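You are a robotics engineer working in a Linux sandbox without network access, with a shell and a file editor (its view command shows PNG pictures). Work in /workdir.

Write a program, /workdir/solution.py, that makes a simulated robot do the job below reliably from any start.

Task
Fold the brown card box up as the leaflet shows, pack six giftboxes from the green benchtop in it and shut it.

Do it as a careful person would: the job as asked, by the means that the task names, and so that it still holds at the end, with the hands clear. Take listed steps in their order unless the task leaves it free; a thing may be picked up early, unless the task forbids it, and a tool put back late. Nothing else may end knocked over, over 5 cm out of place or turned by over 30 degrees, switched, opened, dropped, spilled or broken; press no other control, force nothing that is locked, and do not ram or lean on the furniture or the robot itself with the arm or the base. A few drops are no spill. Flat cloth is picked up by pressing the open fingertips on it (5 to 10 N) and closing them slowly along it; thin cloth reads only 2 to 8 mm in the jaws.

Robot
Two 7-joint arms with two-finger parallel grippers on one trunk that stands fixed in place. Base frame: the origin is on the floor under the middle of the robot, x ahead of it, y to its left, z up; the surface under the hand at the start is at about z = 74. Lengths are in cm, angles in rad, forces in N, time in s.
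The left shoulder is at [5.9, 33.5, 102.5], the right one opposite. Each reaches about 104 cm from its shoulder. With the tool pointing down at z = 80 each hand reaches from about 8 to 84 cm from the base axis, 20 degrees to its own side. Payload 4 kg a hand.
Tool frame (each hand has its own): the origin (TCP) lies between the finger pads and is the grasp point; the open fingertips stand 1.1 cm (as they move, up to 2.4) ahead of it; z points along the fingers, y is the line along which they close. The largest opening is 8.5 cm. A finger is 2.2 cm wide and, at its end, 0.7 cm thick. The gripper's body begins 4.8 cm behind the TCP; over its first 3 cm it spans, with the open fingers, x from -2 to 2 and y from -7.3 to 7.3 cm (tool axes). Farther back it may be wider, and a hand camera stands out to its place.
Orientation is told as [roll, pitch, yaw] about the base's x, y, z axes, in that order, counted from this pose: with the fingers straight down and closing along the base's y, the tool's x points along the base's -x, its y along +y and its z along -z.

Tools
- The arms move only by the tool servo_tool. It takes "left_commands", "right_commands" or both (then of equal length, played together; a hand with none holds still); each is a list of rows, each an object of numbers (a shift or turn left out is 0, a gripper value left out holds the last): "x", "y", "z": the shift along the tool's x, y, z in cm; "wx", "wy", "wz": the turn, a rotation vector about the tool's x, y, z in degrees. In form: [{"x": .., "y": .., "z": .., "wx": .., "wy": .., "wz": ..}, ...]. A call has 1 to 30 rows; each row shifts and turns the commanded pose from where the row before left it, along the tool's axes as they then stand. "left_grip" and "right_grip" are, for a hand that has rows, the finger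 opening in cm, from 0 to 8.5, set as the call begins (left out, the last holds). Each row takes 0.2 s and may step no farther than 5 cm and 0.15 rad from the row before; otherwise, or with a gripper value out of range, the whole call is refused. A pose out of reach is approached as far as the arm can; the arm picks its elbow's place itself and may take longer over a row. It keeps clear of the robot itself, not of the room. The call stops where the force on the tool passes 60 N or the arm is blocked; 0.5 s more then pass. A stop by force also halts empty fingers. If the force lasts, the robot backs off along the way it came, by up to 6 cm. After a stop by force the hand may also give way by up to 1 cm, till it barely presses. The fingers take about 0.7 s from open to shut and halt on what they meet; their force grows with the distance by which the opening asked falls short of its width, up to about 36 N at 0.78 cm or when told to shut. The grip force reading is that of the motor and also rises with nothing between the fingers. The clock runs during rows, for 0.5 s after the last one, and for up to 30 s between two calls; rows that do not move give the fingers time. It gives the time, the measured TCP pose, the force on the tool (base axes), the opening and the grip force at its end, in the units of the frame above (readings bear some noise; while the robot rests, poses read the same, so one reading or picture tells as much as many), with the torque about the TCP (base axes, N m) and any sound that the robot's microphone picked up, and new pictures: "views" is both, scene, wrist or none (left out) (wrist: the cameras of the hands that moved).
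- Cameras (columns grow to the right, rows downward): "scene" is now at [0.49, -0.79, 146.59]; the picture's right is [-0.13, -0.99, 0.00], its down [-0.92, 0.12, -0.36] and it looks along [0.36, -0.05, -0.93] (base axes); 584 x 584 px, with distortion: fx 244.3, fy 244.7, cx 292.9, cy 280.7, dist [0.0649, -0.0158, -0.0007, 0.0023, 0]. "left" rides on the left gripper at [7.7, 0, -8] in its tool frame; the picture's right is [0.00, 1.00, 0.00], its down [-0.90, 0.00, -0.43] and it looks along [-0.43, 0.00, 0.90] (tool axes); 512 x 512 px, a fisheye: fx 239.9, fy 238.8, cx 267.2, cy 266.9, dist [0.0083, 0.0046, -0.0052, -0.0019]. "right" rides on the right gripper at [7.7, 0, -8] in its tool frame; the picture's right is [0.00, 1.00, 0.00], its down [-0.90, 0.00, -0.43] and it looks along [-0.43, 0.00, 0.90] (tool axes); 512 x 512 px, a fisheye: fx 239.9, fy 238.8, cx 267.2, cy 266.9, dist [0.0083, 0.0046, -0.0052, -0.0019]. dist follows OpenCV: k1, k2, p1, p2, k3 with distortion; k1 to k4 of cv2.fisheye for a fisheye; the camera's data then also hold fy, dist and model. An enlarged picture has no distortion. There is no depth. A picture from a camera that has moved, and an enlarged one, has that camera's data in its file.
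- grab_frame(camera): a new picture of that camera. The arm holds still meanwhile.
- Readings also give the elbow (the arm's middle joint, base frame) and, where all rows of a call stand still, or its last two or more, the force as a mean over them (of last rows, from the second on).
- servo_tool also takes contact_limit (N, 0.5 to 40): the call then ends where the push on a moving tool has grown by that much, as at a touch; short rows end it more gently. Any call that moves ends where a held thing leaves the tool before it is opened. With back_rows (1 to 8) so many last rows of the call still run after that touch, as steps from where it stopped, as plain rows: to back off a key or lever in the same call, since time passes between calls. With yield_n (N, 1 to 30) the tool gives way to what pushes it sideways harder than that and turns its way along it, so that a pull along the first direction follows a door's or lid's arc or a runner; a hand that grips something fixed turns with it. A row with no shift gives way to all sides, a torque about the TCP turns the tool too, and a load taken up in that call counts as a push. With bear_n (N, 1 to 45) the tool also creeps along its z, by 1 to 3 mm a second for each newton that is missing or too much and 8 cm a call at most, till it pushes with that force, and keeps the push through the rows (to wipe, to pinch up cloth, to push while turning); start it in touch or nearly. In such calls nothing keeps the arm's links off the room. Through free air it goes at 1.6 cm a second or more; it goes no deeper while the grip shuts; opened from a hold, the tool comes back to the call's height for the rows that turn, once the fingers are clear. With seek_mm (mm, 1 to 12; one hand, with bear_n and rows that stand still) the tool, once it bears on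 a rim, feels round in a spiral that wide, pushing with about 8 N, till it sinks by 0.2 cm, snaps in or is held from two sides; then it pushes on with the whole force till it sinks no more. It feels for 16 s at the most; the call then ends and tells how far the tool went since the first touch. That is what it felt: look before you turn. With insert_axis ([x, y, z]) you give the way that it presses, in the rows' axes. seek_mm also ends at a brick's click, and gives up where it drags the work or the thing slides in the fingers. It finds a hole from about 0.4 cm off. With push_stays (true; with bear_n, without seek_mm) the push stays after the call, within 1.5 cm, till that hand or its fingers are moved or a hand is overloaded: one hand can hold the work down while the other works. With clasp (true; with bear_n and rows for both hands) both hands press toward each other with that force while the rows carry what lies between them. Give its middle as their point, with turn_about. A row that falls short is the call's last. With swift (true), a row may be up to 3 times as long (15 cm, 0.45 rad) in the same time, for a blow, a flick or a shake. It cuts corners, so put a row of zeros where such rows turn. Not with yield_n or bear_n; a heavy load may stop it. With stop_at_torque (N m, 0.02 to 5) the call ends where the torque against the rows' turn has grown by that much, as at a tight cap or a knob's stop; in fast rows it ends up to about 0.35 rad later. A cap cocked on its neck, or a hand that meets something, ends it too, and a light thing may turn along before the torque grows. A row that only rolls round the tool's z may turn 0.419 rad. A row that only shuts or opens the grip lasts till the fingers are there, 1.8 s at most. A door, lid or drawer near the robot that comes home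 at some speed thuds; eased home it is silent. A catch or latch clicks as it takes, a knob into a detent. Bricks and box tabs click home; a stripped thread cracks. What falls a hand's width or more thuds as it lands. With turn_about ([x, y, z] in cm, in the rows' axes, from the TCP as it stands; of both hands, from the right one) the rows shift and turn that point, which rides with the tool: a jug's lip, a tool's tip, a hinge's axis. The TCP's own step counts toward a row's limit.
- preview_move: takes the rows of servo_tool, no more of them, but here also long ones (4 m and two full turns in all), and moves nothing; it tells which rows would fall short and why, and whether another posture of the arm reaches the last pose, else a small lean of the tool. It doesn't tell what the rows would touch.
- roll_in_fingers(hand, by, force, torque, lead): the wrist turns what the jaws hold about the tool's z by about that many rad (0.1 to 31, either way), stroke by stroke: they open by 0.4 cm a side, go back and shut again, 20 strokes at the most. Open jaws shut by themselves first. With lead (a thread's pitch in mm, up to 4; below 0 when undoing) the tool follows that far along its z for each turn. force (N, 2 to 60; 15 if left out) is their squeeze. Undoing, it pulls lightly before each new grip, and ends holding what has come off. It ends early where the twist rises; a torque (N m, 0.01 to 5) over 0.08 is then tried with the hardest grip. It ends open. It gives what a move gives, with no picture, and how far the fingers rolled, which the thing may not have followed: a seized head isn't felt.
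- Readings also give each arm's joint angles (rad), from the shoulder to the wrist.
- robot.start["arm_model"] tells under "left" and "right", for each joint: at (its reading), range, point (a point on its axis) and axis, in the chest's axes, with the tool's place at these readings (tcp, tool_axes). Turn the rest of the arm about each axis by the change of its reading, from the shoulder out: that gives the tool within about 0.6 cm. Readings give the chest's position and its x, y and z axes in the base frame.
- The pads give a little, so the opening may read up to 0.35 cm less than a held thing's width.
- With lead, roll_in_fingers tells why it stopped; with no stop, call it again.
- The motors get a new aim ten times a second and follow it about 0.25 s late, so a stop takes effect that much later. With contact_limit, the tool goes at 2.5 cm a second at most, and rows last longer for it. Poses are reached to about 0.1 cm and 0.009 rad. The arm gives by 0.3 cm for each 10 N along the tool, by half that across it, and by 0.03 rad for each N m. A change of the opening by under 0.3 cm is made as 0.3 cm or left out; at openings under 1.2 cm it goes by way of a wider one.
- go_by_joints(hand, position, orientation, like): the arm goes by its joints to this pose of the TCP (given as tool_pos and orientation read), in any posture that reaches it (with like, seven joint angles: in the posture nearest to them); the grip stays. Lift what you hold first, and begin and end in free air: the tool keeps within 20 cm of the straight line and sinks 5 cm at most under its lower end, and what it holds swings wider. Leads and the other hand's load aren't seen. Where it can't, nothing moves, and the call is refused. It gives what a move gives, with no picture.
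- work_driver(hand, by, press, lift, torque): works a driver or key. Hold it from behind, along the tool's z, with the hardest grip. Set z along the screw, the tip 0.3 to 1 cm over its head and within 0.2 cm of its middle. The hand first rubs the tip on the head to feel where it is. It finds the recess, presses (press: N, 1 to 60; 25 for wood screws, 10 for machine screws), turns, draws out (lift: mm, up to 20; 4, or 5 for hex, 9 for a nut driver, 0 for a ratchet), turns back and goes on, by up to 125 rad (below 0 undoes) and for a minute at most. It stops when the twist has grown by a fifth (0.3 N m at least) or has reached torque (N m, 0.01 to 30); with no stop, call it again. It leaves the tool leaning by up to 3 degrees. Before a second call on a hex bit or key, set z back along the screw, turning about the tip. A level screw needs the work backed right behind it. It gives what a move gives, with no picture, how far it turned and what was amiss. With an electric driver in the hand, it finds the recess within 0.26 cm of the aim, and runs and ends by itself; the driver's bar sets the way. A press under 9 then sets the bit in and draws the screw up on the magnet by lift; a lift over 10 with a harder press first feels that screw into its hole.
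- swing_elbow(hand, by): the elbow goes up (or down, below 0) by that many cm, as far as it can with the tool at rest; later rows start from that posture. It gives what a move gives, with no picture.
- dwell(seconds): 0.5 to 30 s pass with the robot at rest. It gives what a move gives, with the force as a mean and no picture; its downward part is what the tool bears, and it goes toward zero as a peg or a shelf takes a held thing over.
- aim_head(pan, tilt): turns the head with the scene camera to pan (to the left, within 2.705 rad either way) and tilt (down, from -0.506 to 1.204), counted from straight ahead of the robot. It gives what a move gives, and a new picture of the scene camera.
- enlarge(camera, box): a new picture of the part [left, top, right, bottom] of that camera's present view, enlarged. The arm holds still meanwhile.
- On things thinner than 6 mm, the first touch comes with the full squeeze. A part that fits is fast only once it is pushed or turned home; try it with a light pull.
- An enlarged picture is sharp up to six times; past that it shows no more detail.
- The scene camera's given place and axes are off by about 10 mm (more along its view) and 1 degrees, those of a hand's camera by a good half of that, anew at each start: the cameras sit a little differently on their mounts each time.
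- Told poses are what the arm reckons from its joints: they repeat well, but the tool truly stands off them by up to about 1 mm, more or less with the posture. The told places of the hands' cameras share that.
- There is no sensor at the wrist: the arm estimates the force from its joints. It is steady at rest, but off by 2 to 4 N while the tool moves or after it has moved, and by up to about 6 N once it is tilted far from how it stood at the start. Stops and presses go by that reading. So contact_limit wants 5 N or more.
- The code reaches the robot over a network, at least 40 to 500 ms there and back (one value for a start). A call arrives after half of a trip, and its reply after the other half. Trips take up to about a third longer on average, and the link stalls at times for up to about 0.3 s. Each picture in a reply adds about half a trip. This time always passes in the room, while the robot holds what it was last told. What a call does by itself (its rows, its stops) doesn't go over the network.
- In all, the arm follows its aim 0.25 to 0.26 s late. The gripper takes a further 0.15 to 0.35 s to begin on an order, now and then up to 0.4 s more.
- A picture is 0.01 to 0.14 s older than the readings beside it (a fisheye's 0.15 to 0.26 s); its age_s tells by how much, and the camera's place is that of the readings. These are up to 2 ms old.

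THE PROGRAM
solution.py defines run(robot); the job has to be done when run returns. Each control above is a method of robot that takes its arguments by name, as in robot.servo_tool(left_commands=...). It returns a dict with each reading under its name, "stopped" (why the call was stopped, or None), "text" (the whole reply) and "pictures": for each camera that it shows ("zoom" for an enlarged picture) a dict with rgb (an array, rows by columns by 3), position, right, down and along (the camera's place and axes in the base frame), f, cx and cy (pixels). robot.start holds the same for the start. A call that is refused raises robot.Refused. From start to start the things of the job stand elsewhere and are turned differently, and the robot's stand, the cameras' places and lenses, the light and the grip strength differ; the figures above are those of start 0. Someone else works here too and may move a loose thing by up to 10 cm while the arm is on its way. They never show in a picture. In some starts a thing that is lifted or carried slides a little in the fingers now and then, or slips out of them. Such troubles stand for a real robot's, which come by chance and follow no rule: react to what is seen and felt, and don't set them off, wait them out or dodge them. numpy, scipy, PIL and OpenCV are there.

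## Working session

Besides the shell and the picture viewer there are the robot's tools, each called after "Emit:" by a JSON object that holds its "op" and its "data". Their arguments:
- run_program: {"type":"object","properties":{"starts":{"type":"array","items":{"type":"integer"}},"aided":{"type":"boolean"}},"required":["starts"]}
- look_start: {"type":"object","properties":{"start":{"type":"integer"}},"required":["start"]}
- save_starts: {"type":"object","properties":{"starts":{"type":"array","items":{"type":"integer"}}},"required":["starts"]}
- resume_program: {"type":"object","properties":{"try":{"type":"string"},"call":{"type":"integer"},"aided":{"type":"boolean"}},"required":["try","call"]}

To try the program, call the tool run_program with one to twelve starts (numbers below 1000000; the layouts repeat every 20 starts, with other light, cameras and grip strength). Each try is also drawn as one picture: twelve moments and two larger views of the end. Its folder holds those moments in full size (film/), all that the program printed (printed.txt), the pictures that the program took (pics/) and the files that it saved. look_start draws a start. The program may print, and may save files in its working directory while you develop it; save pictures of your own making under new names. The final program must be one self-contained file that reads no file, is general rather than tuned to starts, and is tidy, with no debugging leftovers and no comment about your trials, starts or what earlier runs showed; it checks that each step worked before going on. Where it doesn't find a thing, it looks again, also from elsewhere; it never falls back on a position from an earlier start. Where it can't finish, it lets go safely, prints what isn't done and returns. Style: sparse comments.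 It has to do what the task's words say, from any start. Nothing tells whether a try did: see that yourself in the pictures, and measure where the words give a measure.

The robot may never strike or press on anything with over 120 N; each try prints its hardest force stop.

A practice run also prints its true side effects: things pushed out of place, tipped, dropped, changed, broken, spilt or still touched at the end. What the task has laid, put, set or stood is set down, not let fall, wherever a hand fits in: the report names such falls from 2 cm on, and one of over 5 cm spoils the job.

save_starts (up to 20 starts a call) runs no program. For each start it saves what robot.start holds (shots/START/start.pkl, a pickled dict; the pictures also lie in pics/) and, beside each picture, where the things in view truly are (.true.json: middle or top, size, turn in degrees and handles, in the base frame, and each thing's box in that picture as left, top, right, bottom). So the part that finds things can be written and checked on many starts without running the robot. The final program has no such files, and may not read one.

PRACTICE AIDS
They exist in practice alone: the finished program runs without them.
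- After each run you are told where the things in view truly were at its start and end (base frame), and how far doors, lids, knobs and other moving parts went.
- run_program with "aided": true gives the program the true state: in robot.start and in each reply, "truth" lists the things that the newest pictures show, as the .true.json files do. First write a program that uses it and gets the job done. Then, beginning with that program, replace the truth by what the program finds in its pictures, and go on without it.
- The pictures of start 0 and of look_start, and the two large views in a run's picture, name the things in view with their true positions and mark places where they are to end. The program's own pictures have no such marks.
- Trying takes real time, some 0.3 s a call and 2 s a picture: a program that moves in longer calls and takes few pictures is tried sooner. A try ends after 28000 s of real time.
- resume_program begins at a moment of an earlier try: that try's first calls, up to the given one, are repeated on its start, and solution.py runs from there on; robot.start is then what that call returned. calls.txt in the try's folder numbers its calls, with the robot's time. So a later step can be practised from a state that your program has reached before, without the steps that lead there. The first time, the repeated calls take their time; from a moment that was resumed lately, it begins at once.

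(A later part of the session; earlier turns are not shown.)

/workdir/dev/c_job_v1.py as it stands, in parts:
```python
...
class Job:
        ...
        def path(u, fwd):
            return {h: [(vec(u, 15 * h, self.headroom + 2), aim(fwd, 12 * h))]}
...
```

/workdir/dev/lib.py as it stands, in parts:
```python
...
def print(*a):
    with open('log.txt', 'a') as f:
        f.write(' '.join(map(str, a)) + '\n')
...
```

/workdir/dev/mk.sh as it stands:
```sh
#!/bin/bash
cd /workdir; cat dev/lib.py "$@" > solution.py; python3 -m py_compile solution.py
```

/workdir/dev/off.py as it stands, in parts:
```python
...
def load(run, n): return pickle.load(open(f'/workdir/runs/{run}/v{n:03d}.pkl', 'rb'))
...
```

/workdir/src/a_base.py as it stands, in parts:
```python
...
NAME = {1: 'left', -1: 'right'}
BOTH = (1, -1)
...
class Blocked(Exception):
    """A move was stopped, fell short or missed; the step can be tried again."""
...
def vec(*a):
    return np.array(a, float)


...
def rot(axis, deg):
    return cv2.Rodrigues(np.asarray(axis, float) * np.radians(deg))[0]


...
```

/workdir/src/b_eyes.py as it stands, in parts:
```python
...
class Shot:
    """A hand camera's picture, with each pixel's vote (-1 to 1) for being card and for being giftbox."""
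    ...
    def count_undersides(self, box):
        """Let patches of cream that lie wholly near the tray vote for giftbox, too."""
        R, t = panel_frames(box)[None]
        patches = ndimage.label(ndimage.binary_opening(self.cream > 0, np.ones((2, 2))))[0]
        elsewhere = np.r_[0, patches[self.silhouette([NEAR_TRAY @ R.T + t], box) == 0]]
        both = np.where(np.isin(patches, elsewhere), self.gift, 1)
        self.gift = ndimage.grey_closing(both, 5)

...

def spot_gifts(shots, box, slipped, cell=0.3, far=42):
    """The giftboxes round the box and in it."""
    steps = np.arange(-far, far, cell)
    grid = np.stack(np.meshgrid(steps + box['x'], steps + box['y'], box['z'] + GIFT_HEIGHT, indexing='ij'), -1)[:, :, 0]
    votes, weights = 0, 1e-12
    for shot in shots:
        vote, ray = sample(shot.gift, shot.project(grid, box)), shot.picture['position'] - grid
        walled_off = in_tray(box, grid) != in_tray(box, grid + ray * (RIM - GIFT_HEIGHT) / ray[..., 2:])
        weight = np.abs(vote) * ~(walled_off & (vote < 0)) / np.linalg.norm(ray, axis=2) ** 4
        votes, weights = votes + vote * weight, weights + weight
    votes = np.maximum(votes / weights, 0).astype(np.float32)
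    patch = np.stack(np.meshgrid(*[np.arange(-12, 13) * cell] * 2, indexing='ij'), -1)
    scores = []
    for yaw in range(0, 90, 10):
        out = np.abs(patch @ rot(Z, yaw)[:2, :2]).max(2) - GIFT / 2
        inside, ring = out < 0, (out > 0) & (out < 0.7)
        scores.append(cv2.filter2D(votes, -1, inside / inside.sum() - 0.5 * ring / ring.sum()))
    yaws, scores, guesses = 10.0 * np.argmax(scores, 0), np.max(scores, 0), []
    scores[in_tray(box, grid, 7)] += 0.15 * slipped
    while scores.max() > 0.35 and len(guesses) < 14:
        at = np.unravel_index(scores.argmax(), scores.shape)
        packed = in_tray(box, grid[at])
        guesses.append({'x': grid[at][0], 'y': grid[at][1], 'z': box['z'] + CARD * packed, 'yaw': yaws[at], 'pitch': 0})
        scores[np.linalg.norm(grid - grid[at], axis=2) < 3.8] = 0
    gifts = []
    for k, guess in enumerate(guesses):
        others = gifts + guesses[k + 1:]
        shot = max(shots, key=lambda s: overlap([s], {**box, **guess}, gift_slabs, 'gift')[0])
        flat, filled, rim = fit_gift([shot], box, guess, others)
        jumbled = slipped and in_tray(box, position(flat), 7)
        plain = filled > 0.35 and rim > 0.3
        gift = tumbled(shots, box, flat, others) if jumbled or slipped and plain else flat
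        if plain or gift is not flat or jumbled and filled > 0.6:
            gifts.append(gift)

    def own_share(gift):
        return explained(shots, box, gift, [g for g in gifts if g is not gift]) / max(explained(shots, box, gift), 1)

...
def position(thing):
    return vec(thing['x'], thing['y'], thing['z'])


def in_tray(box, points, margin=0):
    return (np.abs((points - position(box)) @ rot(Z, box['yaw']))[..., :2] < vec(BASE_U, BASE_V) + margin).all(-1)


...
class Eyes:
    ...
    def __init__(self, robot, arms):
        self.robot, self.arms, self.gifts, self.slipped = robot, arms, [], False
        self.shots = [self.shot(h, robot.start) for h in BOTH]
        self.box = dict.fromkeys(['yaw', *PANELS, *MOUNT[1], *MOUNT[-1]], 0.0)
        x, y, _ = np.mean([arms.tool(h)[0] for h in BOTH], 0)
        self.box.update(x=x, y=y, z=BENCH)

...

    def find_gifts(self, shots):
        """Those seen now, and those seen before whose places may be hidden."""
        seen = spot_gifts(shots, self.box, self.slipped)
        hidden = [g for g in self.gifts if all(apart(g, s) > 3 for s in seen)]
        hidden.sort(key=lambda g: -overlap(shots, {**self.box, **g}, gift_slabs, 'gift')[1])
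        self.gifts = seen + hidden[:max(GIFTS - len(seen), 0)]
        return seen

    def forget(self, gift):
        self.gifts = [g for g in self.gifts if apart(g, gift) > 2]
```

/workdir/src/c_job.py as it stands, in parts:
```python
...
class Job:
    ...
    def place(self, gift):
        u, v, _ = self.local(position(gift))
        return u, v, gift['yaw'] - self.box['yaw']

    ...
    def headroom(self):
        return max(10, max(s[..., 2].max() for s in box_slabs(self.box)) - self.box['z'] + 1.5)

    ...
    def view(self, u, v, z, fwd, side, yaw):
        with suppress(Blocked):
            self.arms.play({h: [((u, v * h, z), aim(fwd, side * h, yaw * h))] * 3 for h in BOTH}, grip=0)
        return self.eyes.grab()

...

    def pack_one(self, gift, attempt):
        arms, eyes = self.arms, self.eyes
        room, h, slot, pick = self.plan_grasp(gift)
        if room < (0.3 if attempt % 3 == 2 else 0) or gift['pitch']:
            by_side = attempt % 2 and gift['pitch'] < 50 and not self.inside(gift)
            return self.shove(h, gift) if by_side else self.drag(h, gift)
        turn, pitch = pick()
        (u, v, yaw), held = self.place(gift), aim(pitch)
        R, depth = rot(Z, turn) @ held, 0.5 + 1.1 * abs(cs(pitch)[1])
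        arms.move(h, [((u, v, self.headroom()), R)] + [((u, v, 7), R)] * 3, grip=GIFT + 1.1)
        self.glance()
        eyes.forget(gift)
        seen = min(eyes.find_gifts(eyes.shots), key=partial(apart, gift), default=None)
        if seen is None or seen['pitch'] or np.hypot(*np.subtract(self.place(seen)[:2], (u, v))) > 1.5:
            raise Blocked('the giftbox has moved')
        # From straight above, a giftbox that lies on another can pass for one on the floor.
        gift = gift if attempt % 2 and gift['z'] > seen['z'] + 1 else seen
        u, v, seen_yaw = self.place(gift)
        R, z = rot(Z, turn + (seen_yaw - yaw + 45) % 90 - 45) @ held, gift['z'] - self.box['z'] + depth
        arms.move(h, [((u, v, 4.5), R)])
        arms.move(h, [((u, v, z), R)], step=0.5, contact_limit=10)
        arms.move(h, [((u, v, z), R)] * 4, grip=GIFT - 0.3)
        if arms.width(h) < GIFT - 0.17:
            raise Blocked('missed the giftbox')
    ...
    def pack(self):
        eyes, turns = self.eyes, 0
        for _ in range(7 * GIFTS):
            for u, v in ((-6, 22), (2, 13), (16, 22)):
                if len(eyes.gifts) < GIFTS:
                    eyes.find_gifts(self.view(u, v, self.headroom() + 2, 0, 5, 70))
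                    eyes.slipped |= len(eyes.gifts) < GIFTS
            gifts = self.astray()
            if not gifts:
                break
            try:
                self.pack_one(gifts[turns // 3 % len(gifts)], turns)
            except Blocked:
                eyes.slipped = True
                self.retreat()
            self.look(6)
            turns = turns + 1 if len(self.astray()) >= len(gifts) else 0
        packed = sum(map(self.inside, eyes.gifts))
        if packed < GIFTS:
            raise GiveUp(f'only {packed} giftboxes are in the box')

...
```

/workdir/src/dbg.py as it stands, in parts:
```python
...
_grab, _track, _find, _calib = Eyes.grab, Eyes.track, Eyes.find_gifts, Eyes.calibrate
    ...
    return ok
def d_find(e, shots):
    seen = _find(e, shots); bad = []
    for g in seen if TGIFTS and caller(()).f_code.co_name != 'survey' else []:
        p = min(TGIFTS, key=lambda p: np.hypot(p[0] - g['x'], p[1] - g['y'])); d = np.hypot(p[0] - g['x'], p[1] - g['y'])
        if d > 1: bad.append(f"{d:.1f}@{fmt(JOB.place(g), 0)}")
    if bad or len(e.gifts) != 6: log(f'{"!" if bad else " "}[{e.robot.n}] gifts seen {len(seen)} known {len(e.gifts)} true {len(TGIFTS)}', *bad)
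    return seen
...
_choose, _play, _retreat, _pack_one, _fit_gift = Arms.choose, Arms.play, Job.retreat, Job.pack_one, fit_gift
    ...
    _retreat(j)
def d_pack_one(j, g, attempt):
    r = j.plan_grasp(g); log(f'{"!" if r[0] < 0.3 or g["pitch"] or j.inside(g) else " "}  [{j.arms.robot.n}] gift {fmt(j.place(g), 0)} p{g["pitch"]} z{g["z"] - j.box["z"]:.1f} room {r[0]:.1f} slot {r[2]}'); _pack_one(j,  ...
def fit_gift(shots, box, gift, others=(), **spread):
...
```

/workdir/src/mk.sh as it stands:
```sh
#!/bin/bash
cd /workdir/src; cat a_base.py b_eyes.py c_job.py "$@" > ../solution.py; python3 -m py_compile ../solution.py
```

```bash
cd /workdir && cat dev/seq.py; sed -n '/-- step 12/,$p' runs/081_start3/log.txt | head -30 | cut -c1-200; python3 dev/seq.py runs/081_start3 478 503 /tmp/s.png 400 4; sed -n 1,214p src/b_eyes.py
```

```text
import sys, glob, os
from PIL import Image, ImageDraw
d, lo, hi, out = sys.argv[1], int(sys.argv[2]), int(sys.argv[3]), sys.argv[4]
fs = [f for f in sorted(glob.glob(d + '/pics/*.png')) if lo <= int(os.path.basename(f)[:3]) <= hi]
W, cols = (int(sys.argv[5]), int(sys.argv[6])) if len(sys.argv) > 5 else (200, 10)
sheet = Image.new('RGB', (cols * W, (len(fs) + cols - 1) // cols * W))
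for i, f in enumerate(fs):
    im = Image.open(f).convert('RGB').resize((W, W), Image.LANCZOS)
    ImageDraw.Draw(im).text((2, 2), os.path.basename(f)[:-4], fill=(255, 255, 0))
    sheet.paste(im, (i % cols * W, i // cols * W))
sheet.save(out)
-- step 12 at call 233
   [233] gift (0 -18 79) p0 z0.0 room 0.5 slot (-2.4, 0)
 [237] glance sh0.97 err(-0.1 -0.1)+0.2   
!TANGLE -1 (10.8 -23.3 0.0)
!RETREAT ['pack:1207', 'pack_one:1157', 'x_carry:1494'] tangle
 [248] look sh0.99 err(-0.0 -0.1)+0.1   
 [248] gifts seen 4 known 5 true 6
!   odd (10.6 -23.2 2.5) t0
 [251] gifts seen 5 known 5 true 6
 [254] gifts seen 5 known 5 true 6
 [257] gifts seen 5 known 5 true 6
   [257] gift (-4 22 29) p0 z0.0 room 0.5 slot (3.1, 0)
 [261] glance sh0.99 err(-0.0 -0.2)-0.1   
 [261] gifts seen 4 known 5 true 6
!TANGLE 1 (-11.5 20.4 0.0)
!RETREAT ['pack:1207', 'pack_one:1157', 'x_carry:1494'] tangle
 [272] look sh0.99 err(-0.0 -0.2)+0.2   
 [272] gifts seen 4 known 5 true 6
!   odd (10.6 -23.2 2.5) t0 (-10.9 20.5 2.2) t30
 [275] gifts seen 5 known 5 true 6
 [278] gifts seen 5 known 5 true 6
 [281] gifts seen 4 known 4 true 6
   [281] gift (12 -24 7) p0 z0.0 room 0.5 slot (-2.4, 0)
 [285] glance sh0.98 err(-0.0 -0.2)+0.3   
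 [285] gifts seen 5 known 5 true 6
!RETREAT ['pack:1207', 'pack_one:1145'] the giftbox has moved
 [289] look sh0.99 err(-0.0 -0.2)+0.2   
 [289] gifts seen 5 known 5 true 6
!   odd (10.6 -23.2 2.5) t0 (-10.9 20.5 2.2) t30
 [292] gifts seen 5 known 5 true 6


CARD, HALF = 0.25, 0.125
BASE_U, BASE_V, EAR_U, WING_V = 7.15, 10.15, 6.85, 9.7
WALL, RIM, LID = 3.91, 4.075, 13.28
GIFTS, GIFT, GIFT_HEIGHT = 6, 4.2, 1.6
BENCH = 74.0  # roughly; it is measured before the work begins
CARD_TINT = vec(0.26, 0.205)  # log(R/G) and log(G/B) of the card, less those of the bench


def mirrored(*corners):
    return corners + tuple((u, -v) for u, v in corners[::-1])


def slab(corners, low, high):
    """Points round the lower and the upper face of a flat piece, anticlockwise."""
    corners = vec(*corners)
    if cv2.contourArea(corners.astype(np.float32), True) < 0:
        corners = corners[::-1]
    ring = np.vstack([np.linspace(a, b, int(np.linalg.norm(b - a) / 0.6) + 1, endpoint=False)
                      for a, b in zip(corners, np.roll(corners, -1, 0))])
    return np.stack([np.c_[ring, np.full(len(ring), z)] for z in (low, high)])


def blank_panels():
    """Each panel's parent, a point on its crease, the way it lies from there, and its outline."""
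    yield 'tilt', None, X * BASE_U, -X, mirrored((-BASE_U, BASE_V), (BASE_U, BASE_V))
    yield 'front wall', 'tilt', X * -BASE_U, -X, mirrored((-11.1, BASE_V), (-BASE_U, BASE_V))
    yield 'wall top', 'front wall', X * -11.1, -X, mirrored((-11.75, 9.9), (-11.1, 9.9))
    yield 'inner wall', 'wall top', X * -11.75, -X, mirrored(
        (-15.55, 3.7), (-15.85, 4.1), (-15.85, 7), (-15.55, 7.4), (-15.55, 9.57), (-11.75, 9.85))
    yield 'back wall', 'tilt', X * BASE_U, X, mirrored((BASE_U, BASE_V), (11.06, BASE_V))
    yield 'lid', 'back wall', X * 11.06, X, mirrored((11.06, WING_V), (24.34, WING_V))
    yield 'lid flap', 'lid', X * 24.34, X, mirrored((24.34, 9.25), (27.4, 8.03))
    for h in BOTH:
        side, flip = NAME[h] + ' side', vec(1, h)
        yield side, 'tilt', Y * h * BASE_V, Y * h, flip * [(-EAR_U, BASE_V), (EAR_U, BASE_V), (EAR_U, 14.05), (-EAR_U, 14.05)]
        for end, name, tip in ((-1, ' front ear', 11.9), (1, ' back ear', 11.42)):
            yield NAME[h] + name, side, X * end * EAR_U, X * end, vec(end, h) * [
                (EAR_U, 10.45), (tip, 10.45), (tip, 12.9), (tip - 1.9, 13.85), (EAR_U, 13.85)]
        yield NAME[h] + ' lid wing', 'lid', Y * h * WING_V, Y * h, flip * [
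            (11.55, WING_V), (23.5, WING_V), (22.6, 12.8), (15.1, 12.8), (13.15, 11.85), (12.05, 10.85)]


PANELS = {name: (parent, crease + HALF * Z, np.cross(way, Z), slab(outline, 0, CARD))
          for name, parent, crease, way, outline in blank_panels()}
GIFT_SLAB = slab(mirrored((-GIFT / 2, GIFT / 2), (GIFT / 2, GIFT / 2)), 0.3, GIFT_HEIGHT)
TUMBLES = (40, 0), (65, 0), (90, 0), (0, GIFT_HEIGHT)  # a giftbox's pitch, and the height of what it lies on
NEAR_TRAY = slab(mirrored((-9, 23), (10, 23)), 0, RIM)
STOPS = {'tilt': 90, 'front wall': 96, 'back wall': 96, 'lid': 102}
POSE = {'x': 2, 'y': 2, 'yaw': 5}
MOUNT = {h: {(h, i): 0.5 if i < 3 else 0.7 for i in range(6)} for h in BOTH}


def panel_frames(box):
    frames = {None: (rot(Z, box['yaw']), position(box))}
    for name, (parent, crease, axis, _) in PANELS.items():
        (R, t), turn = frames[parent], rot(axis, box[name])
        frames[name] = R @ turn, t + R @ (crease - turn @ crease)
    return frames


def box_slabs(box):
    frames = panel_frames(box)
    return [panel[3] @ frames[name][0].T + frames[name][1] for name, panel in PANELS.items()]


def gift_slabs(gift):
    R = rot(Z, gift['yaw']) @ rot(Y, gift['pitch'])
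    return [(GIFT_SLAB - Z * GIFT_HEIGHT / 2) @ R.T + position(gift) + Z * GIFT_HEIGHT / 2]


def sample(image, pixels):
    return ndimage.map_coordinates(image, [pixels[..., 1], pixels[..., 0]], order=1)


class Shot:
    """A hand camera's picture, with each pixel's vote (-1 to 1) for being card and for being giftbox."""

    def __init__(self, hand, picture, opening):
        self.hand, self.picture = hand, picture
        self.axes = np.column_stack([picture[k] for k in ('right', 'down', 'along')])
        rgb = cv2.GaussianBlur(picture['rgb'].astype(np.float32), (0, 0), 0.7)
        self.light = np.log(rgb + 4)
        tint = self.light[..., :2] - self.light[..., 1:]
        lit = tint[rgb.max(2) > 70]
        counts = ndimage.gaussian_filter(np.histogram2d(*lit.T, 100, [(-0.3, 0.7)] * 2)[0], 1.5)
        a, b = np.round(CARD_TINT * 100).astype(int)
        both = counts[:38, :60] * (np.sqrt(counts[a:a + 38, b:b + 60]) + 0.01)
        tint -= np.argwhere(both == both.max())[0] / 100 - 0.295
        seen = np.clip((rgb.max(2) - 38) / 20, 0, 1)
        self.gift = seen * np.clip((tint[..., 0] - tint[..., 1] - 0.5) / 0.2, -1, 1)
        bright = self.light[..., 0] - np.median(self.light[np.abs(tint).max(2) < 0.04, 0])
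        self.cream = np.min([tint[..., 0] - 0.07, 0.11 - tint[..., 1], 0.3 * (bright - 0.2)], 0) / 0.03
        warm = np.clip(3 * (tint @ vec(1, 2) / (CARD_TINT @ vec(1, 2)) - 0.5), -1, 1)
        self.card = seen * warm * np.clip((0.4 - tint[..., 0] + tint[..., 1]) / 0.15, 0, 1)
        rows, columns = np.indices(seen.shape)
        top = ramp(np.abs(columns - picture['cx']) / picture['f'], [0.18, 0.4, 0.95] + opening * vec(0.067, 0.06, 0.02),
                   [0.05, 0.27, 0.5])
        gripper = (rows - picture['cy']) / picture['f'] > top
        self.card[gripper] = np.maximum(self.card[gripper], 0)

    def count_undersides(self, box):
        """Let patches of cream that lie wholly near the tray vote for giftbox, too."""
        R, t = panel_frames(box)[None]
        patches = ndimage.label(ndimage.binary_opening(self.cream > 0, np.ones((2, 2))))[0]
        elsewhere = np.r_[0, patches[self.silhouette([NEAR_TRAY @ R.T + t], box) == 0]]
        both = np.where(np.isin(patches, elsewhere), self.gift, 1)
        self.gift = ndimage.grey_closing(both, 5)

    def project(self, points, state):
        p, mount = self.picture, [state[key] for key in MOUNT[self.hand]]
        ray = (points - p['position'] - self.axes @ mount[:3]) @ self.axes @ rot(mount[3:], 1)
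        off = np.hypot(ray[..., 0], ray[..., 1]) + 1e-9
        angle = np.minimum(np.arctan2(off, ray[..., 2]), 1.45)
        angle = angle * np.polyval([*p['dist'][::-1], 1], angle ** 2)
        return ray[..., :2] * (angle / off)[..., None] * (p['f'], p['fy']) + (p['cx'], p['cy'])

    def silhouette(self, slabs, state):
        mask = np.zeros(self.card.shape, np.uint8)
        for low, high in (self.project(s, state) for s in slabs):
            for share in np.linspace(0, 1, min(int(np.abs(high - low).max()) // 2 + 2, 12)):
                cv2.fillPoly(mask, [np.round(16 * (low + share * (high - low))).astype(np.int32)], 1, shift=4)
        return mask

    def edges(self, slabs, state, layer, reach):
        """The slabs' outline points, their normals, and how far off along these the picture has its edge."""
        mask, rings = self.silhouette(slabs, state), [self.project(s, state) for s in slabs]
        start, end = np.hstack(rings), np.hstack([np.roll(ring, -1, 1) for ring in rings])
        middle, normal = (start + end) / 2, (end - start)[0] @ [[0, -1], [1, 0]]
        length = np.linalg.norm(normal, axis=1)
        normal /= length[:, None] + 1e-9
        centre, thick = middle.mean(0), np.abs(((middle[1] - middle[0]) * normal).sum(1))[:, None] / 2 + 2.5
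        ahead, behind = (sample(mask, centre + way * thick * normal) for way in (1, -1))
        normal *= np.where(ahead > 0, -1, 1)[:, None]
        index = np.flatnonzero((ahead * behind == 0) & (length > 1.5))
        face, normal = (((middle[1] - middle[0]) * normal).sum(1) > 0)[index].astype(int), normal[index]
        middle = middle[face, index]
        steps = np.arange(-reach - 3, reach + 3.1, 0.5)
        votes = sample(getattr(self, layer), middle[:, None] + steps[:, None] * normal[:, None])
        runs = ndimage.uniform_filter1d(votes, 5, axis=1)
        inside, outside = runs[:, 2:-10], runs[:, 10:-2]
        best = (inside - outside - 0.3 * np.abs(steps[6:-6]) / reach).argmax(1)
        rows = np.arange(len(best))
        window = votes[rows[:, None], best[:, None] + np.arange(13)]
        offset = steps[best + 6] + window.sum(1) / 4 - (window[:, :2].mean(1) + window[:, -2:].mean(1)) * 13 / 8
        clear = (inside[rows, best] > 0.5) & (outside[rows, best] < -0.5)
        return (face[clear], index[clear]), normal[clear], offset[clear]


def fit(shots, state, model, spread, layer='card', reaches=(14, 7, 4, 3)):
    """Adjust the keys of spread, each by about its value there, till the model's outline lies on the pictures' edges."""
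    state, keys, scale = dict(state), list(spread), vec(*spread.values())
    moved = np.zeros(len(keys))

    def middles(state):
        return np.hstack([(s + np.roll(s, -1, 1)) / 2 for s in model(state)])

    for reach in np.repeat(reaches, 2):
        found = [shot.edges(model(state), state, layer, reach) for shot in shots]
        trials = [state] + [{**state, key: state[key] + 0.01} for key in keys]
        depth = np.array([np.concatenate([(shot.project(points[which], trial) * normal).sum(1)
                                          for shot, (which, normal, _) in zip(shots, found)])
                          for trial, points in zip(trials, map(middles, trials))])
        slopes, offset = (depth[1:] - depth[0]).T * scale / 0.01, np.concatenate([f[2] for f in found])
        step = np.zeros(len(keys))
        for _ in range(4):
            weighted = slopes.T * 0.3 / (1 + ((offset - slopes @ step) / (0.3 * reach)) ** 2)
            step = np.linalg.solve(weighted @ slopes + np.eye(len(keys)), weighted @ offset - moved)
        moved += step
        state.update({key: state[key] + change for key, change in zip(keys, step * scale)})
    return state


def overlap(shots, state, model, layer='card'):
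    """The votes within the model's outline: their sum, and their share of all that are cast there."""
    votes = np.concatenate([getattr(shot, layer)[shot.silhouette(model(state), state) > 0] for shot in shots])
    return votes.sum(), votes.sum() / (np.abs(votes).sum() + 200)


def search(shots, box, far, turns):
    """Rough poses, best first, that put the panels on card and their surroundings off it."""
    here = {**box, 'x': 0, 'y': 0, 'yaw': 0}
    on = np.vstack([(s[1, ::5] - s[1].mean(0)) * 0.75 + s[1].mean(0) for s in box_slabs(here)])
    ring = np.vstack([slab(mirrored((-7 - d, 10 + d), (27 + d, 10 + d)), box['z'], 0)[0, ::5] for d in (2, 5.5, 10)])
    shifts = np.stack(np.meshgrid(*[np.arange(-far, far + 0.1, 1.5)] * 2, [0]), -1).reshape(-1, 1, 3) + (box['x'], box['y'], 0)
    scores = np.zeros((len(turns), len(shifts)))
    for shot in shots:
        covered = cv2.dilate(shot.silhouette(box_slabs(box), box), np.ones((9, 9)))
        off = ring[sample(covered, shot.project(ring @ rot(Z, box['yaw']).T + (box['x'], box['y'], 0), box)) == 0]
        for row, turn in zip(scores, turns):
            for points, sign in ((on, 1), (off, -1)):
                votes = sample(shot.card, shot.project(points @ rot(Z, box['yaw'] + turn).T + shifts, box))
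                row += sign * votes.sum(1) / max(len(points), 1)
    best = np.argsort(-scores.max(1))[:3]
    return [{**box, 'yaw': box['yaw'] + turns[k], **dict(zip('xy', shifts[scores[k].argmax(), 0]))} for k in best]


def settle(shots, box, free):
    """The box that best explains the pictures, near a guess; the angles named in free may be far from it."""
    box = fit(shots, box, box_slabs, POSE, reaches=(14, 7))
    for name in free:
        guess = box[name]
        box[name] = max(np.r_[guess, 0:STOPS.get(name, 150) + 1:6], key=lambda angle: (
            overlap(shots, {**box, name: angle}, box_slabs)[0] - 2 * abs(angle - guess)))
    loose = {name: 2 for name in PANELS if box[name] and name not in free}
    fitted = fit(shots, box, box_slabs, {**POSE, **loose, **dict.fromkeys(free, 10)}, reaches=(10, 5, 3))
    return {**fitted, **{name: box[name] for name in loose}}


def best_of(shots, boxes):
    """The first of the boxes that explains the pictures about as well as any."""
    scores = vec(*[overlap(shots, box, box_slabs)[0] for box in boxes])
    return boxes[np.flatnonzero(scores >= scores.max() - 30)[0]]
```

View /tmp/s.png

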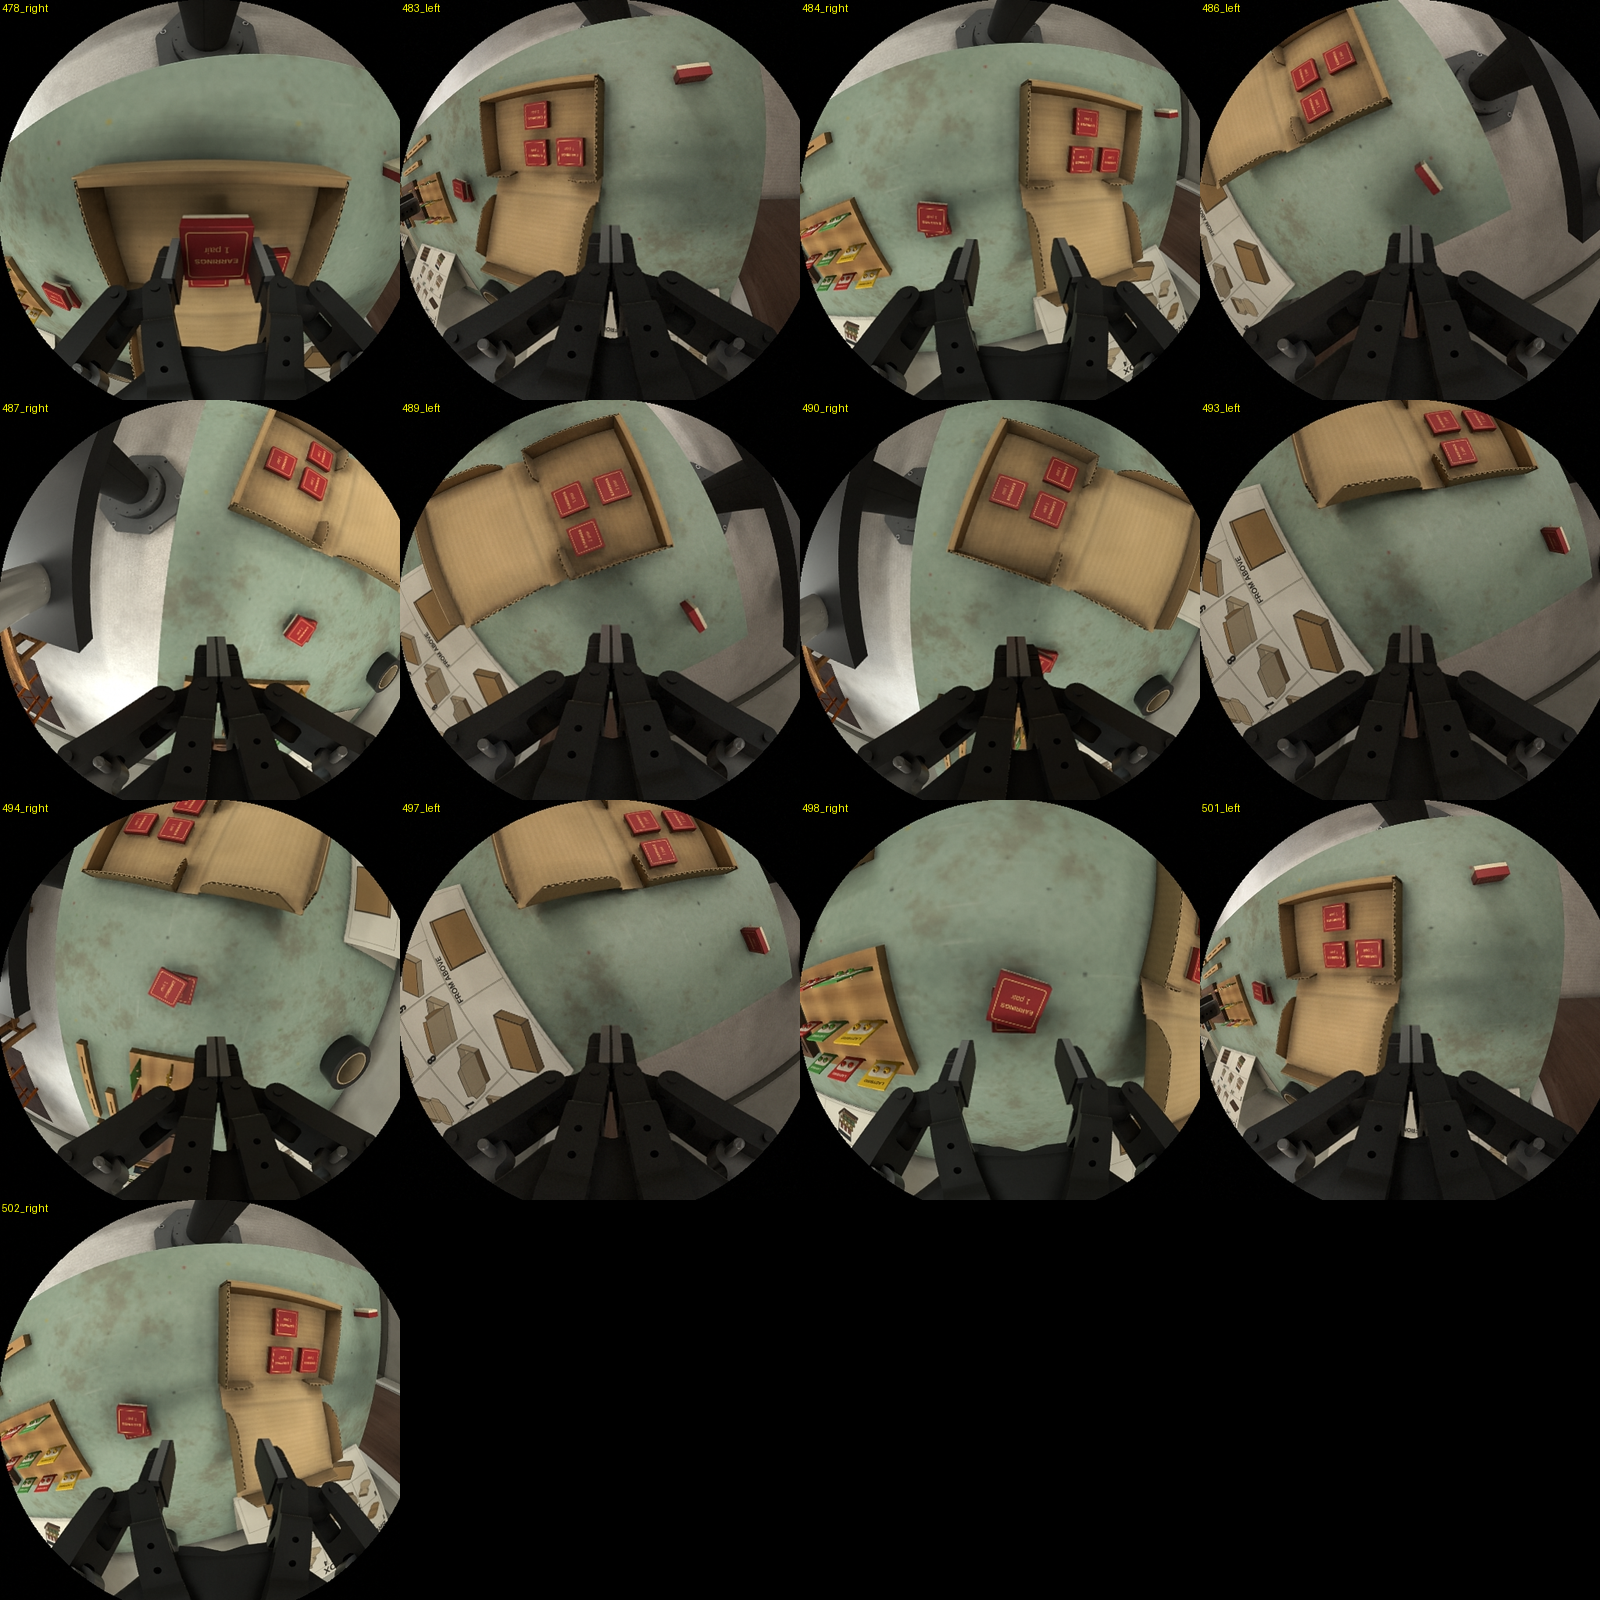

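```bash
cd /workdir && cat dev/tumble_eval.py; ls runs/081_start3/*.pkl | wc -l; ls dev
```

```text
import sys, glob, os, json, pickle, collections, time
import numpy as np
from PIL import Image
from multiprocessing import Pool
ns = {}
exec(''.join(open(f'/workdir/src/{f}').read() for f in ('a_base.py', 'b_eyes.py', 'c_job.py')), ns)
globals().update(ns)
def one(job):
    d, call, n = job
    v = pickle.load(open(f'{d}/v{call:03d}.pkl', 'rb')); box = v['box']; shots = []
    for h in BOTH:
        f = f'{d}/pics/{n + (h < 0):03d}_{NAME[h]}'
        p = {k: np.array(x) if isinstance(x, list) else x for k, x in json.load(open(f + '.json')).items()}
        p['rgb'] = np.array(Image.open(f + '.png').convert('RGB'))
        shots.append(Shot(h, p, v['width'][h])); shots[-1].count_undersides(box)
    t0 = time.process_time(); out = []
    for g in spot_gifts(shots, box, True):
        if in_tray(box, position(g), 7) or not v['gifts']: continue
        t = min(v['gifts'], key=lambda t: np.linalg.norm(vec(*t['centre']) - position(g) - 0.8 * Z))
        far = np.hypot(t['centre'][0] - g['x'], t['centre'][1] - g['y'])
        true = 'none' if far > 4 else 'edge' if 60 < t.get('tilt', 0) < 120 else 'lean' if 8 < t.get('tilt', 0) <= 60 else 'top' if t['centre'][2] > 76 else 'flat'
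        seen = f"p{g['pitch']}" if g['pitch'] else 'top' if g['z'] > box['z'] + 1 else 'flat'
        out.append((true, seen, far, d[-12:], call))
    return out, time.process_time() - t0
jobs = []
for d in sorted(sum((glob.glob(f'/workdir/runs/{r}_start*') for r in sys.argv[1:]), [])):
    nums = [int(os.path.basename(f)[:3]) for f in sorted(glob.glob(d + '/pics/*_left.png'))][1:]
    grabs = [int(l.split()[0]) for l in open(d + '/calls.txt') if 'grab_frame' in l]
    first = pickle.load(open(d + '/state12.pkl', 'rb'))['call']
    mine = [(d, grabs[2 * k + 1], n) for k, n in enumerate(nums) if grabs[2 * k + 1] >= first and os.path.exists(f'{d}/v{grabs[2 * k + 1]:03d}.pkl') and os.path.exists(f'{d}/pics/{n + 1:03d}_right.json') and os.path.exists(f'{d}/pics/{n:03d}_left.json')]
    jobs += mine[:16] if '/073_' in d else mine[:24]
with Pool(os.cpu_count()) as pool: res = pool.map(one, jobs)
rows = sum((r[0] for r in res), [])
print(len(jobs), 'views; max time', round(max(r[1] for r in res), 1))
for k, n in sorted(collections.Counter(r[:2] for r in rows).items()):
    sel = [r for r in rows if r[:2] == k]
    print(k, n, 'median err', round(float(np.median([r[2] for r in sel])), 2), [r[3:] for r in sel[:6]] if k[0] in ('flat', 'none') and k != ('flat', 'flat') else '')
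125
arm.py
b_eyes_stub.py
b_eyes_v1.py
b_eyes_v2.py
b_eyes_v3b.py
c_job_v1.py
c_job_v2.py
c_job_v3.py
c_job_v4.py
c_job_v5.py
c_job_v6.py
col.py
contents.py
dr.py
dry.py
e1.py
e2.py
e3.py
e4.py
e5.py
final_v1.py
final_v2.py
final_v3.py
fitk.py
last.sh
lays.pkl
lib.py
logs.sh
mk.sh
off.py
r1.py
reach.py
rect.py
seq.py
sheet.py
st1.py
st2.py
st2b.py
st3.py
st4.py
st5.py
t1.py
t10.py
t11.py
t12.py
t13.py
t2.py
t20.py
t3.py
t4.py
t5.py
t6.py
t7.py
t8.py
t9.py
tumble_eval.py
vs.py
x.py
```

```bash
cd /workdir && cat > dev/stack_dbg.py <<'EOF'
import sys, glob, os, json, pickle
import numpy as np
from PIL import Image
ns = {}
exec(''.join(open(f'/workdir/src/{f}').read() for f in ('a_base.py', 'b_eyes.py', 'c_job.py')), ns)
globals().update(ns)
d = sys.argv[1]; lo, hi = int(sys.argv[2]), int(sys.argv[3])
nums = [int(os.path.basename(f).split('_')[0]) for f in glob.glob(d + '/pics/*_left.png')]; nums = sorted(nums)[1:]
grabs = [int(l.split()[0]) for l in open(d + '/calls.txt') if 'grab_frame' in l]
v = None
for k, n in enumerate(nums):
    call = grabs[2 * k + 1]
    if os.path.exists(f'{d}/v{call:03d}.pkl'): v = pickle.load(open(f'{d}/v{call:03d}.pkl', 'rb')); w = v['width']
    else: w = {1: 0, -1: 0}
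    if not lo <= n <= hi: continue
    box = v['box']; shots = []
    for h in BOTH:
        f = f'{d}/pics/{n + (h < 0):03d}_{NAME[h]}'
        p = {k: np.array(x) if isinstance(x, list) else x for k, x in json.load(open(f + '.json')).items()}
        p['rgb'] = np.array(Image.open(f + '.png').convert('RGB'))
        shots.append(Shot(h, p, w[h])); shots[-1].count_undersides(box)
    loc = lambda p: np.round((p - position(box)) @ rot(Z, box['yaw']), 1).tolist()
    print(n, call, [(loc(position(g)), g['pitch'], round(g['yaw'])) for g in spot_gifts(shots, box, True) if not in_tray(box, position(g))],
          '| true', [(loc(vec(*t['centre']) - 0.8 * Z), t.get('tilt')) for t in v['gifts'] if not in_tray(box, vec(*t['centre']))])
EOF
python3 dev/stack_dbg.py runs/081_start3 483 530
```

```text
483 435 [([12.2, -23.5, 0.0], 0, -3)] | true [([10.6, -23.2, 1.7], 0), ([-8.4, 21.8, 1.4], 90), ([12.2, -23.2, 0.1], 0)]
486 438 [([12.1, -23.4, 0.0], 0, -6)] | true [([10.6, -23.2, 1.7], 0), ([-8.4, 21.8, 1.4], 90), ([12.2, -23.2, 0.1], 0)]
489 441 [([12.2, -23.6, 0.0], 0, -4)] | true [([10.6, -23.2, 1.7], 0), ([-8.4, 21.8, 1.4], 90), ([12.2, -23.2, 0.1], 0)]
493 444 [([12.2, -23.5, 0.0], 0, -2)] | true [([10.6, -23.2, 1.7], 0), ([-8.4, 21.8, 1.4], 90), ([12.2, -23.2, 0.1], 0)]
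497 448 [([10.5, -23.3, 1.6], 0, 75)] | true [([10.4, -23.2, 1.7], 0), ([-8.4, 21.9, 1.4], 90), ([12.0, -23.2, 0.1], 0)]
501 452 [([12.1, -23.5, 0.0], 0, -3)] | true [([10.5, -23.2, 1.7], 0), ([-8.4, 21.8, 1.4], 90), ([12.1, -23.2, 0.1], 0)]
504 455 [([12.1, -23.4, 0.0], 0, -5)] | true [([10.5, -23.2, 1.7], 0), ([-8.4, 21.8, 1.4], 90), ([12.1, -23.2, 0.1], 0)]
507 458 [([12.1, -23.6, 0.0], 0, -4)] | true [([10.5, -23.2, 1.7], 0), ([-8.4, 21.8, 1.4], 90), ([12.1, -23.2, 0.1], 0)]
510 461 [([12.2, -23.6, 0.0], 0, -1)] | true [([10.5, -23.2, 1.7], 0), ([-8.4, 21.8, 1.4], 90), ([12.1, -23.2, 0.1], 0)]
514 465 [([10.5, -23.3, 1.6], 0, 75)] | true [([10.4, -23.2, 1.7], 0), ([-8.4, 21.9, 1.4], 90), ([12.0, -23.2, 0.1], 0)]
518 469 [([12.1, -23.5, 0.0], 0, -3)] | true [([10.5, -23.2, 1.7], 0), ([-8.4, 21.9, 1.4], 90), ([12.1, -23.2, 0.1], 0)]
521 472 [([12.1, -23.4, 0.0], 0, -5)] | true [([10.5, -23.2, 1.7], 0), ([-8.4, 21.9, 1.4], 90), ([12.1, -23.2, 0.1], 0)]
524 475 [([12.1, -23.6, 0.0], 0, -4)] | true [([10.5, -23.2, 1.7], 0), ([-8.4, 21.9, 1.4], 90), ([12.1, -23.2, 0.1], 0)]
528 478 [([12.1, -23.5, 0.0], 0, -2), ([-9.3, 22.0, 0.0], 0, -12)] | true [([10.5, -23.2, 1.7], 0), ([-8.4, 21.9, 1.4], 90), ([12.1, -23.2, 0.1], 0)]
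```

```bash
cd /workdir && cp src/b_eyes.py dev/b_eyes_v3c.py && cp src/c_job.py dev/c_job_v3c.py && python3 - <<'EOF'
import re
p='src/b_eyes.py'; s=open(p).read()
s=s.replace('''def spot_gifts(shots, box, slipped, cell=0.3, far=42):
    """The giftboxes round the box and in it."""
    steps =''','''def spot_gifts(shots, box, slipped, handled, cell=0.3, far=42):
    """The giftboxes round the box and in it; after a slip, one may have fallen near the tray or a place in handled."""
    def fall_zone(points):
        return slipped & np.any([in_tray(box, points, 7)] + [np.linalg.norm(points - p, axis=-1) < 7 for p in handled], 0)

    steps =''')
s=s.replace("scores[in_tray(box, grid, 7)] += 0.15 * slipped","scores[fall_zone(grid)] += 0.15")
s=s.replace("jumbled = slipped and in_tray(box, position(flat), 7)","jumbled = fall_zone(position(flat))")
s=s.replace("self.robot, self.arms, self.gifts, self.slipped = robot, arms, [], False","self.robot, self.arms, self.gifts, self.handled, self.slipped = robot, arms, [], [], False")
s=s.replace("seen = spot_gifts(shots, self.box, self.slipped)","seen = spot_gifts(shots, self.box, self.slipped, self.handled)")
s=s.replace('''    def forget(self, gift):
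''','''    def forget(self, gift):
        self.handled.append(position(gift))
''')
open(p,'w').write(s)
p='src/c_job.py'; s=open(p).read()
s=s.replace("def pack_one(self, gift, attempt):","def pack_one(self, gift, attempt, replan=True):")
s=s.replace('''        if seen is None or seen['pitch'] or np.hypot(*np.subtract(self.place(seen)[:2], (u, v))) > 1.5:
            raise Blocked('the giftbox has moved')
''','''        off = np.hypot(*np.subtract(self.place(seen)[:2], (u, v))) if seen else np.inf
        if off > 1.5 or seen['pitch']:
            if off < 3 and replan:
                return self.pack_one(seen, attempt, False)
            raise Blocked('the giftbox has moved')
''')
open(p,'w').write(s)
p='src/dbg.py'; s=open(p).read()
s=s.replace("def d_pack_one(j, g, attempt):","def d_pack_one(j, g, attempt, *a):").replace("_pack_one(j, g, attempt)\n","_pack_one(j, g, attempt, *a)\n")
open(p,'w').write(s)
p='dev/tumble_eval.py'; s=open(p).read()
s=s.replace("spot_gifts(shots, box, True)","spot_gifts(shots, box, True, [position(g) for g in pickle.load(open(d + '/state12.pkl', 'rb'))['gifts']])")
open(p,'w').write(s)
EOF
diff dev/b_eyes_v3c.py src/b_eyes.py; diff dev/c_job_v3c.py src/c_job.py; src/mk.sh; nproc; time timeout 500 python3 dev/tumble_eval.py 073 079 080 081
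```

```text
274,275c274,278
< def spot_gifts(shots, box, slipped, cell=0.3, far=42):
<     """The giftboxes round the box and in it."""
---
> def spot_gifts(shots, box, slipped, handled, cell=0.3, far=42):
>     """The giftboxes round the box and in it; after a slip, one may have fallen near the tray or a place in handled."""
>     def fall_zone(points):
>         return slipped & np.any([in_tray(box, points, 7)] + [np.linalg.norm(points - p, axis=-1) < 7 for p in handled], 0)
> 
292c295
<     scores[in_tray(box, grid, 7)] += 0.15 * slipped
---
>     scores[fall_zone(grid)] += 0.15
303c306
<         jumbled = slipped and in_tray(box, position(flat), 7)
---
>         jumbled = fall_zone(position(flat))
333c336
<         self.robot, self.arms, self.gifts, self.slipped = robot, arms, [], False
---
>         self.robot, self.arms, self.gifts, self.handled, self.slipped = robot, arms, [], [], False
387c390
<         seen = spot_gifts(shots, self.box, self.slipped)
---
>         seen = spot_gifts(shots, self.box, self.slipped, self.handled)
393a397
>         self.handled.append(position(gift))
511c511
<     def pack_one(self, gift, attempt):
---
>     def pack_one(self, gift, attempt, replan=True):
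524c524,527
<         if seen is None or seen['pitch'] or np.hypot(*np.subtract(self.place(seen)[:2], (u, v))) > 1.5:
---
>         off = np.hypot(*np.subtract(self.place(seen)[:2], (u, v))) if seen else np.inf
>         if off > 1.5 or seen['pitch']:
>             if off < 3 and replan:
>                 return self.pack_one(seen, attempt, False)
2
464 views; max time 2.5
('edge', 'flat') 2 median err 2.92 
('edge', 'p65') 10 median err 0.55 
('edge', 'p90') 6 median err 0.83 
('edge', 'top') 3 median err 2.95 
('flat', 'flat') 1211 median err 0.16 
('flat', 'p40') 8 median err 1.41 [('073_start110', 237), ('073_start110', 241), ('s/079_start1', 256), ('/079_start17', 245), ('s/080_start9', 318), ('/081_start18', 277)]
('flat', 'p65') 8 median err 2.38 [('073_start110', 248), ('073_start118', 277), ('073_start118', 281), ('073_start118', 294), ('/079_start17', 260), ('/079_start17', 309)]
('flat', 'p90') 6 median err 2.29 [('073_start117', 255), ('073_start117', 276), ('073_start117', 293), ('s/079_start1', 295), ('/079_start17', 305), ('/079_start17', 322)]
('flat', 'top') 2 median err 2.19 [('073_start111', 246), ('073_start116', 243)]
('lean', 'flat') 172 median err 0.29 
('lean', 'p65') 2 median err 1.53 
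('lean', 'top') 2 median err 1.06 
('none', 'flat') 18 median err 11.36 [('s/081_start3', 248), ('s/081_start3', 261), ('s/081_start3', 272), ('s/081_start3', 285), ('s/081_start3', 289), ('s/081_start3', 289)]
('none', 'p40') 1 median err 18.65 [('073_start111', 290)]
('top', 'flat') 13 median err 0.99 
('top', 'p90') 1 median err 0.47 
('top', 'top') 23 median err 0.17 
real	5m33.370s
user	9m44.976s
sys	1m10.939s
```

```bash
cd /workdir && python3 - <<'EOF'
p='src/b_eyes.py'; s=open(p).read()
s=s.replace('''    def find_gifts(self, shots):
        """Those seen now, and those seen before whose places may be hidden."""
        seen = spot_gifts(shots, self.box, self.slipped, self.handled)''','''    def find_gifts(self, shots, missing=False):
        """Those seen now, and those seen before whose places may be hidden."""
        seen = spot_gifts(shots, self.box, self.slipped, self.handled if missing else [])''')
open(p,'w').write(s)
p='src/c_job.py'; s=open(p).read()
s=s.replace("eyes.find_gifts(self.view(u, v, self.headroom() + 2, 0, 5, 70))","eyes.find_gifts(self.view(u, v, self.headroom() + 2, 0, 5, 70), missing=True)")
open(p,'w').write(s)
p='src/dbg.py'; s=open(p).read()
s=s.replace("def d_find(e, shots):\n    seen = _find(e, shots);","def d_find(e, shots, **k):\n    seen = _find(e, shots, **k);")
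open(p,'w').write(s)
EOF
src/mk.sh && cp solution.py dev/final_v4.py && grep -nE 'truth|pickle|open\(' solution.py; wc -l solution.py; grep -n '#' solution.py; sed -n '/def pack_one/,/def carry/p' solution.py; python3 -m pyflakes solution.py 2>&1 | head
```

```text
1356 solution.py
19:POSTURE = [-0.2, 0.45, -0.65, 1.45, 0.3, 1.35, 2.6]  # the elbow out, and the wrist free to turn the hand inward
172:                # Card sliding out from between the fingers is no reason to stop, nor to ease the other hand's press.
233:BENCH = 74.0  # roughly; it is measured before the work begins
234:CARD_TINT = vec(0.26, 0.205)  # log(R/G) and log(G/B) of the card, less those of the bench
274:TUMBLES = (40, 0), (65, 0), (90, 0), (0, GIFT_HEIGHT)  # a giftbox's pitch, and the height of what it lies on
629:SLOTS = [(3.1, 0), (3.1, 5.9), (-2.4, 5.9), (-2.4, -5.9), (3.1, -5.9), (-2.4, 0)]  # in the left hand's order
641:    # Looking and holding
757:    # Sides and wings
794:            # Coming down over the card and sliding out moves any giftbox that lies too close.
806:        # A crease springs back a long way, and less after it has been held.
820:    # Ears
844:    # Tilting the box by its sides, so that the bench bends a crease
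906:    # The double front wall
919:            # Sliding toward the crease keeps the front wall from tipping in onto the ears.
958:            # An inner wall that has sprung out again is curled already; the near pad stands the front wall up.
966:        # The tabs only scrape over the base if the inner wall is pinched by its very edge.
989:    # Back wall and lid flap
995:            self.lower_tray()  # it has dropped flat again, too near the robot for a fresh hold
1000:            # The further the hands end up leaning, the further they must keep from whatever stands behind the blank.
1024:        packed = lid > 25  # the tray must then stay level, and the back wall fairly upright
1054:    # Packing
1080:        least = ramp(gift['x'], [45, 70], [-50, -15])  # the wrist's roll ends here
1153:        # From straight above, a giftbox that lies on another can pass for one on the floor.
1224:    # Shutting
1253:        # One hand holds the tray by its front wall while the other swings the lid over.
1263:        # The first keeps the lid down while the other changes its hold.
1274:        # The flap is pushed in till it clears the front wall, and led down behind it.
1288:            self.fold_flap()  # a flap that has missed the front wall gets flattened
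1301:    # The whole job
    def pack_one(self, gift, attempt, replan=True):
        arms, eyes = self.arms, self.eyes
        room, h, slot, pick = self.plan_grasp(gift)
        if room < (0.3 if attempt % 3 == 2 else 0) or gift['pitch']:
            by_side = attempt % 2 and gift['pitch'] < 50 and not self.inside(gift)
            return self.shove(h, gift) if by_side else self.drag(h, gift)
        turn, pitch = pick()
        (u, v, yaw), held = self.place(gift), aim(pitch)
        R, depth = rot(Z, turn) @ held, 0.5 + 1.1 * abs(cs(pitch)[1])
        arms.move(h, [((u, v, self.headroom()), R)] + [((u, v, 7), R)] * 3, grip=GIFT + 1.1)
        self.glance()
        eyes.forget(gift)
        seen = min(eyes.find_gifts(eyes.shots), key=partial(apart, gift), default=None)
        off = np.hypot(*np.subtract(self.place(seen)[:2], (u, v))) if seen else np.inf
        if off > 1.5 or seen['pitch']:
            if off < 3 and replan:
                return self.pack_one(seen, attempt, False)
            raise Blocked('the giftbox has moved')
        # From straight above, a giftbox that lies on another can pass for one on the floor.
        gift = gift if attempt % 2 and gift['z'] > seen['z'] + 1 else seen
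        u, v, seen_yaw = self.place(gift)
        R, z = rot(Z, turn + (seen_yaw - yaw + 45) % 90 - 45) @ held, gift['z'] - self.box['z'] + depth
        arms.move(h, [((u, v, 4.5), R)])
        arms.move(h, [((u, v, z), R)], step=0.5, contact_limit=10)
        arms.move(h, [((u, v, z), R)] * 4, grip=GIFT - 0.3)
        if arms.width(h) < GIFT - 0.17:
            raise Blocked('missed the giftbox')
        eyes.forget(gift)
        try:
            self.carry(h, R, held, slot, depth)
        finally:
            if arms.width(h) > GIFT - 0.17:
                self.set_down(h, depth)

    def carry(self, h, R, held, slot, depth):
python3.13: No module named pyflakes
```

```bash
cd /workdir && sed -i 's/            if off < 3 and replan:/            if off < 3 and replan and self.place(seen)[1] * h > 0:/' src/c_job.py && src/mk.sh && cp solution.py dev/final_v4.py && grep -n 'and replan' solution.py
```

```text
1150:            if off < 3 and replan and self.place(seen)[1] * h > 0:
```

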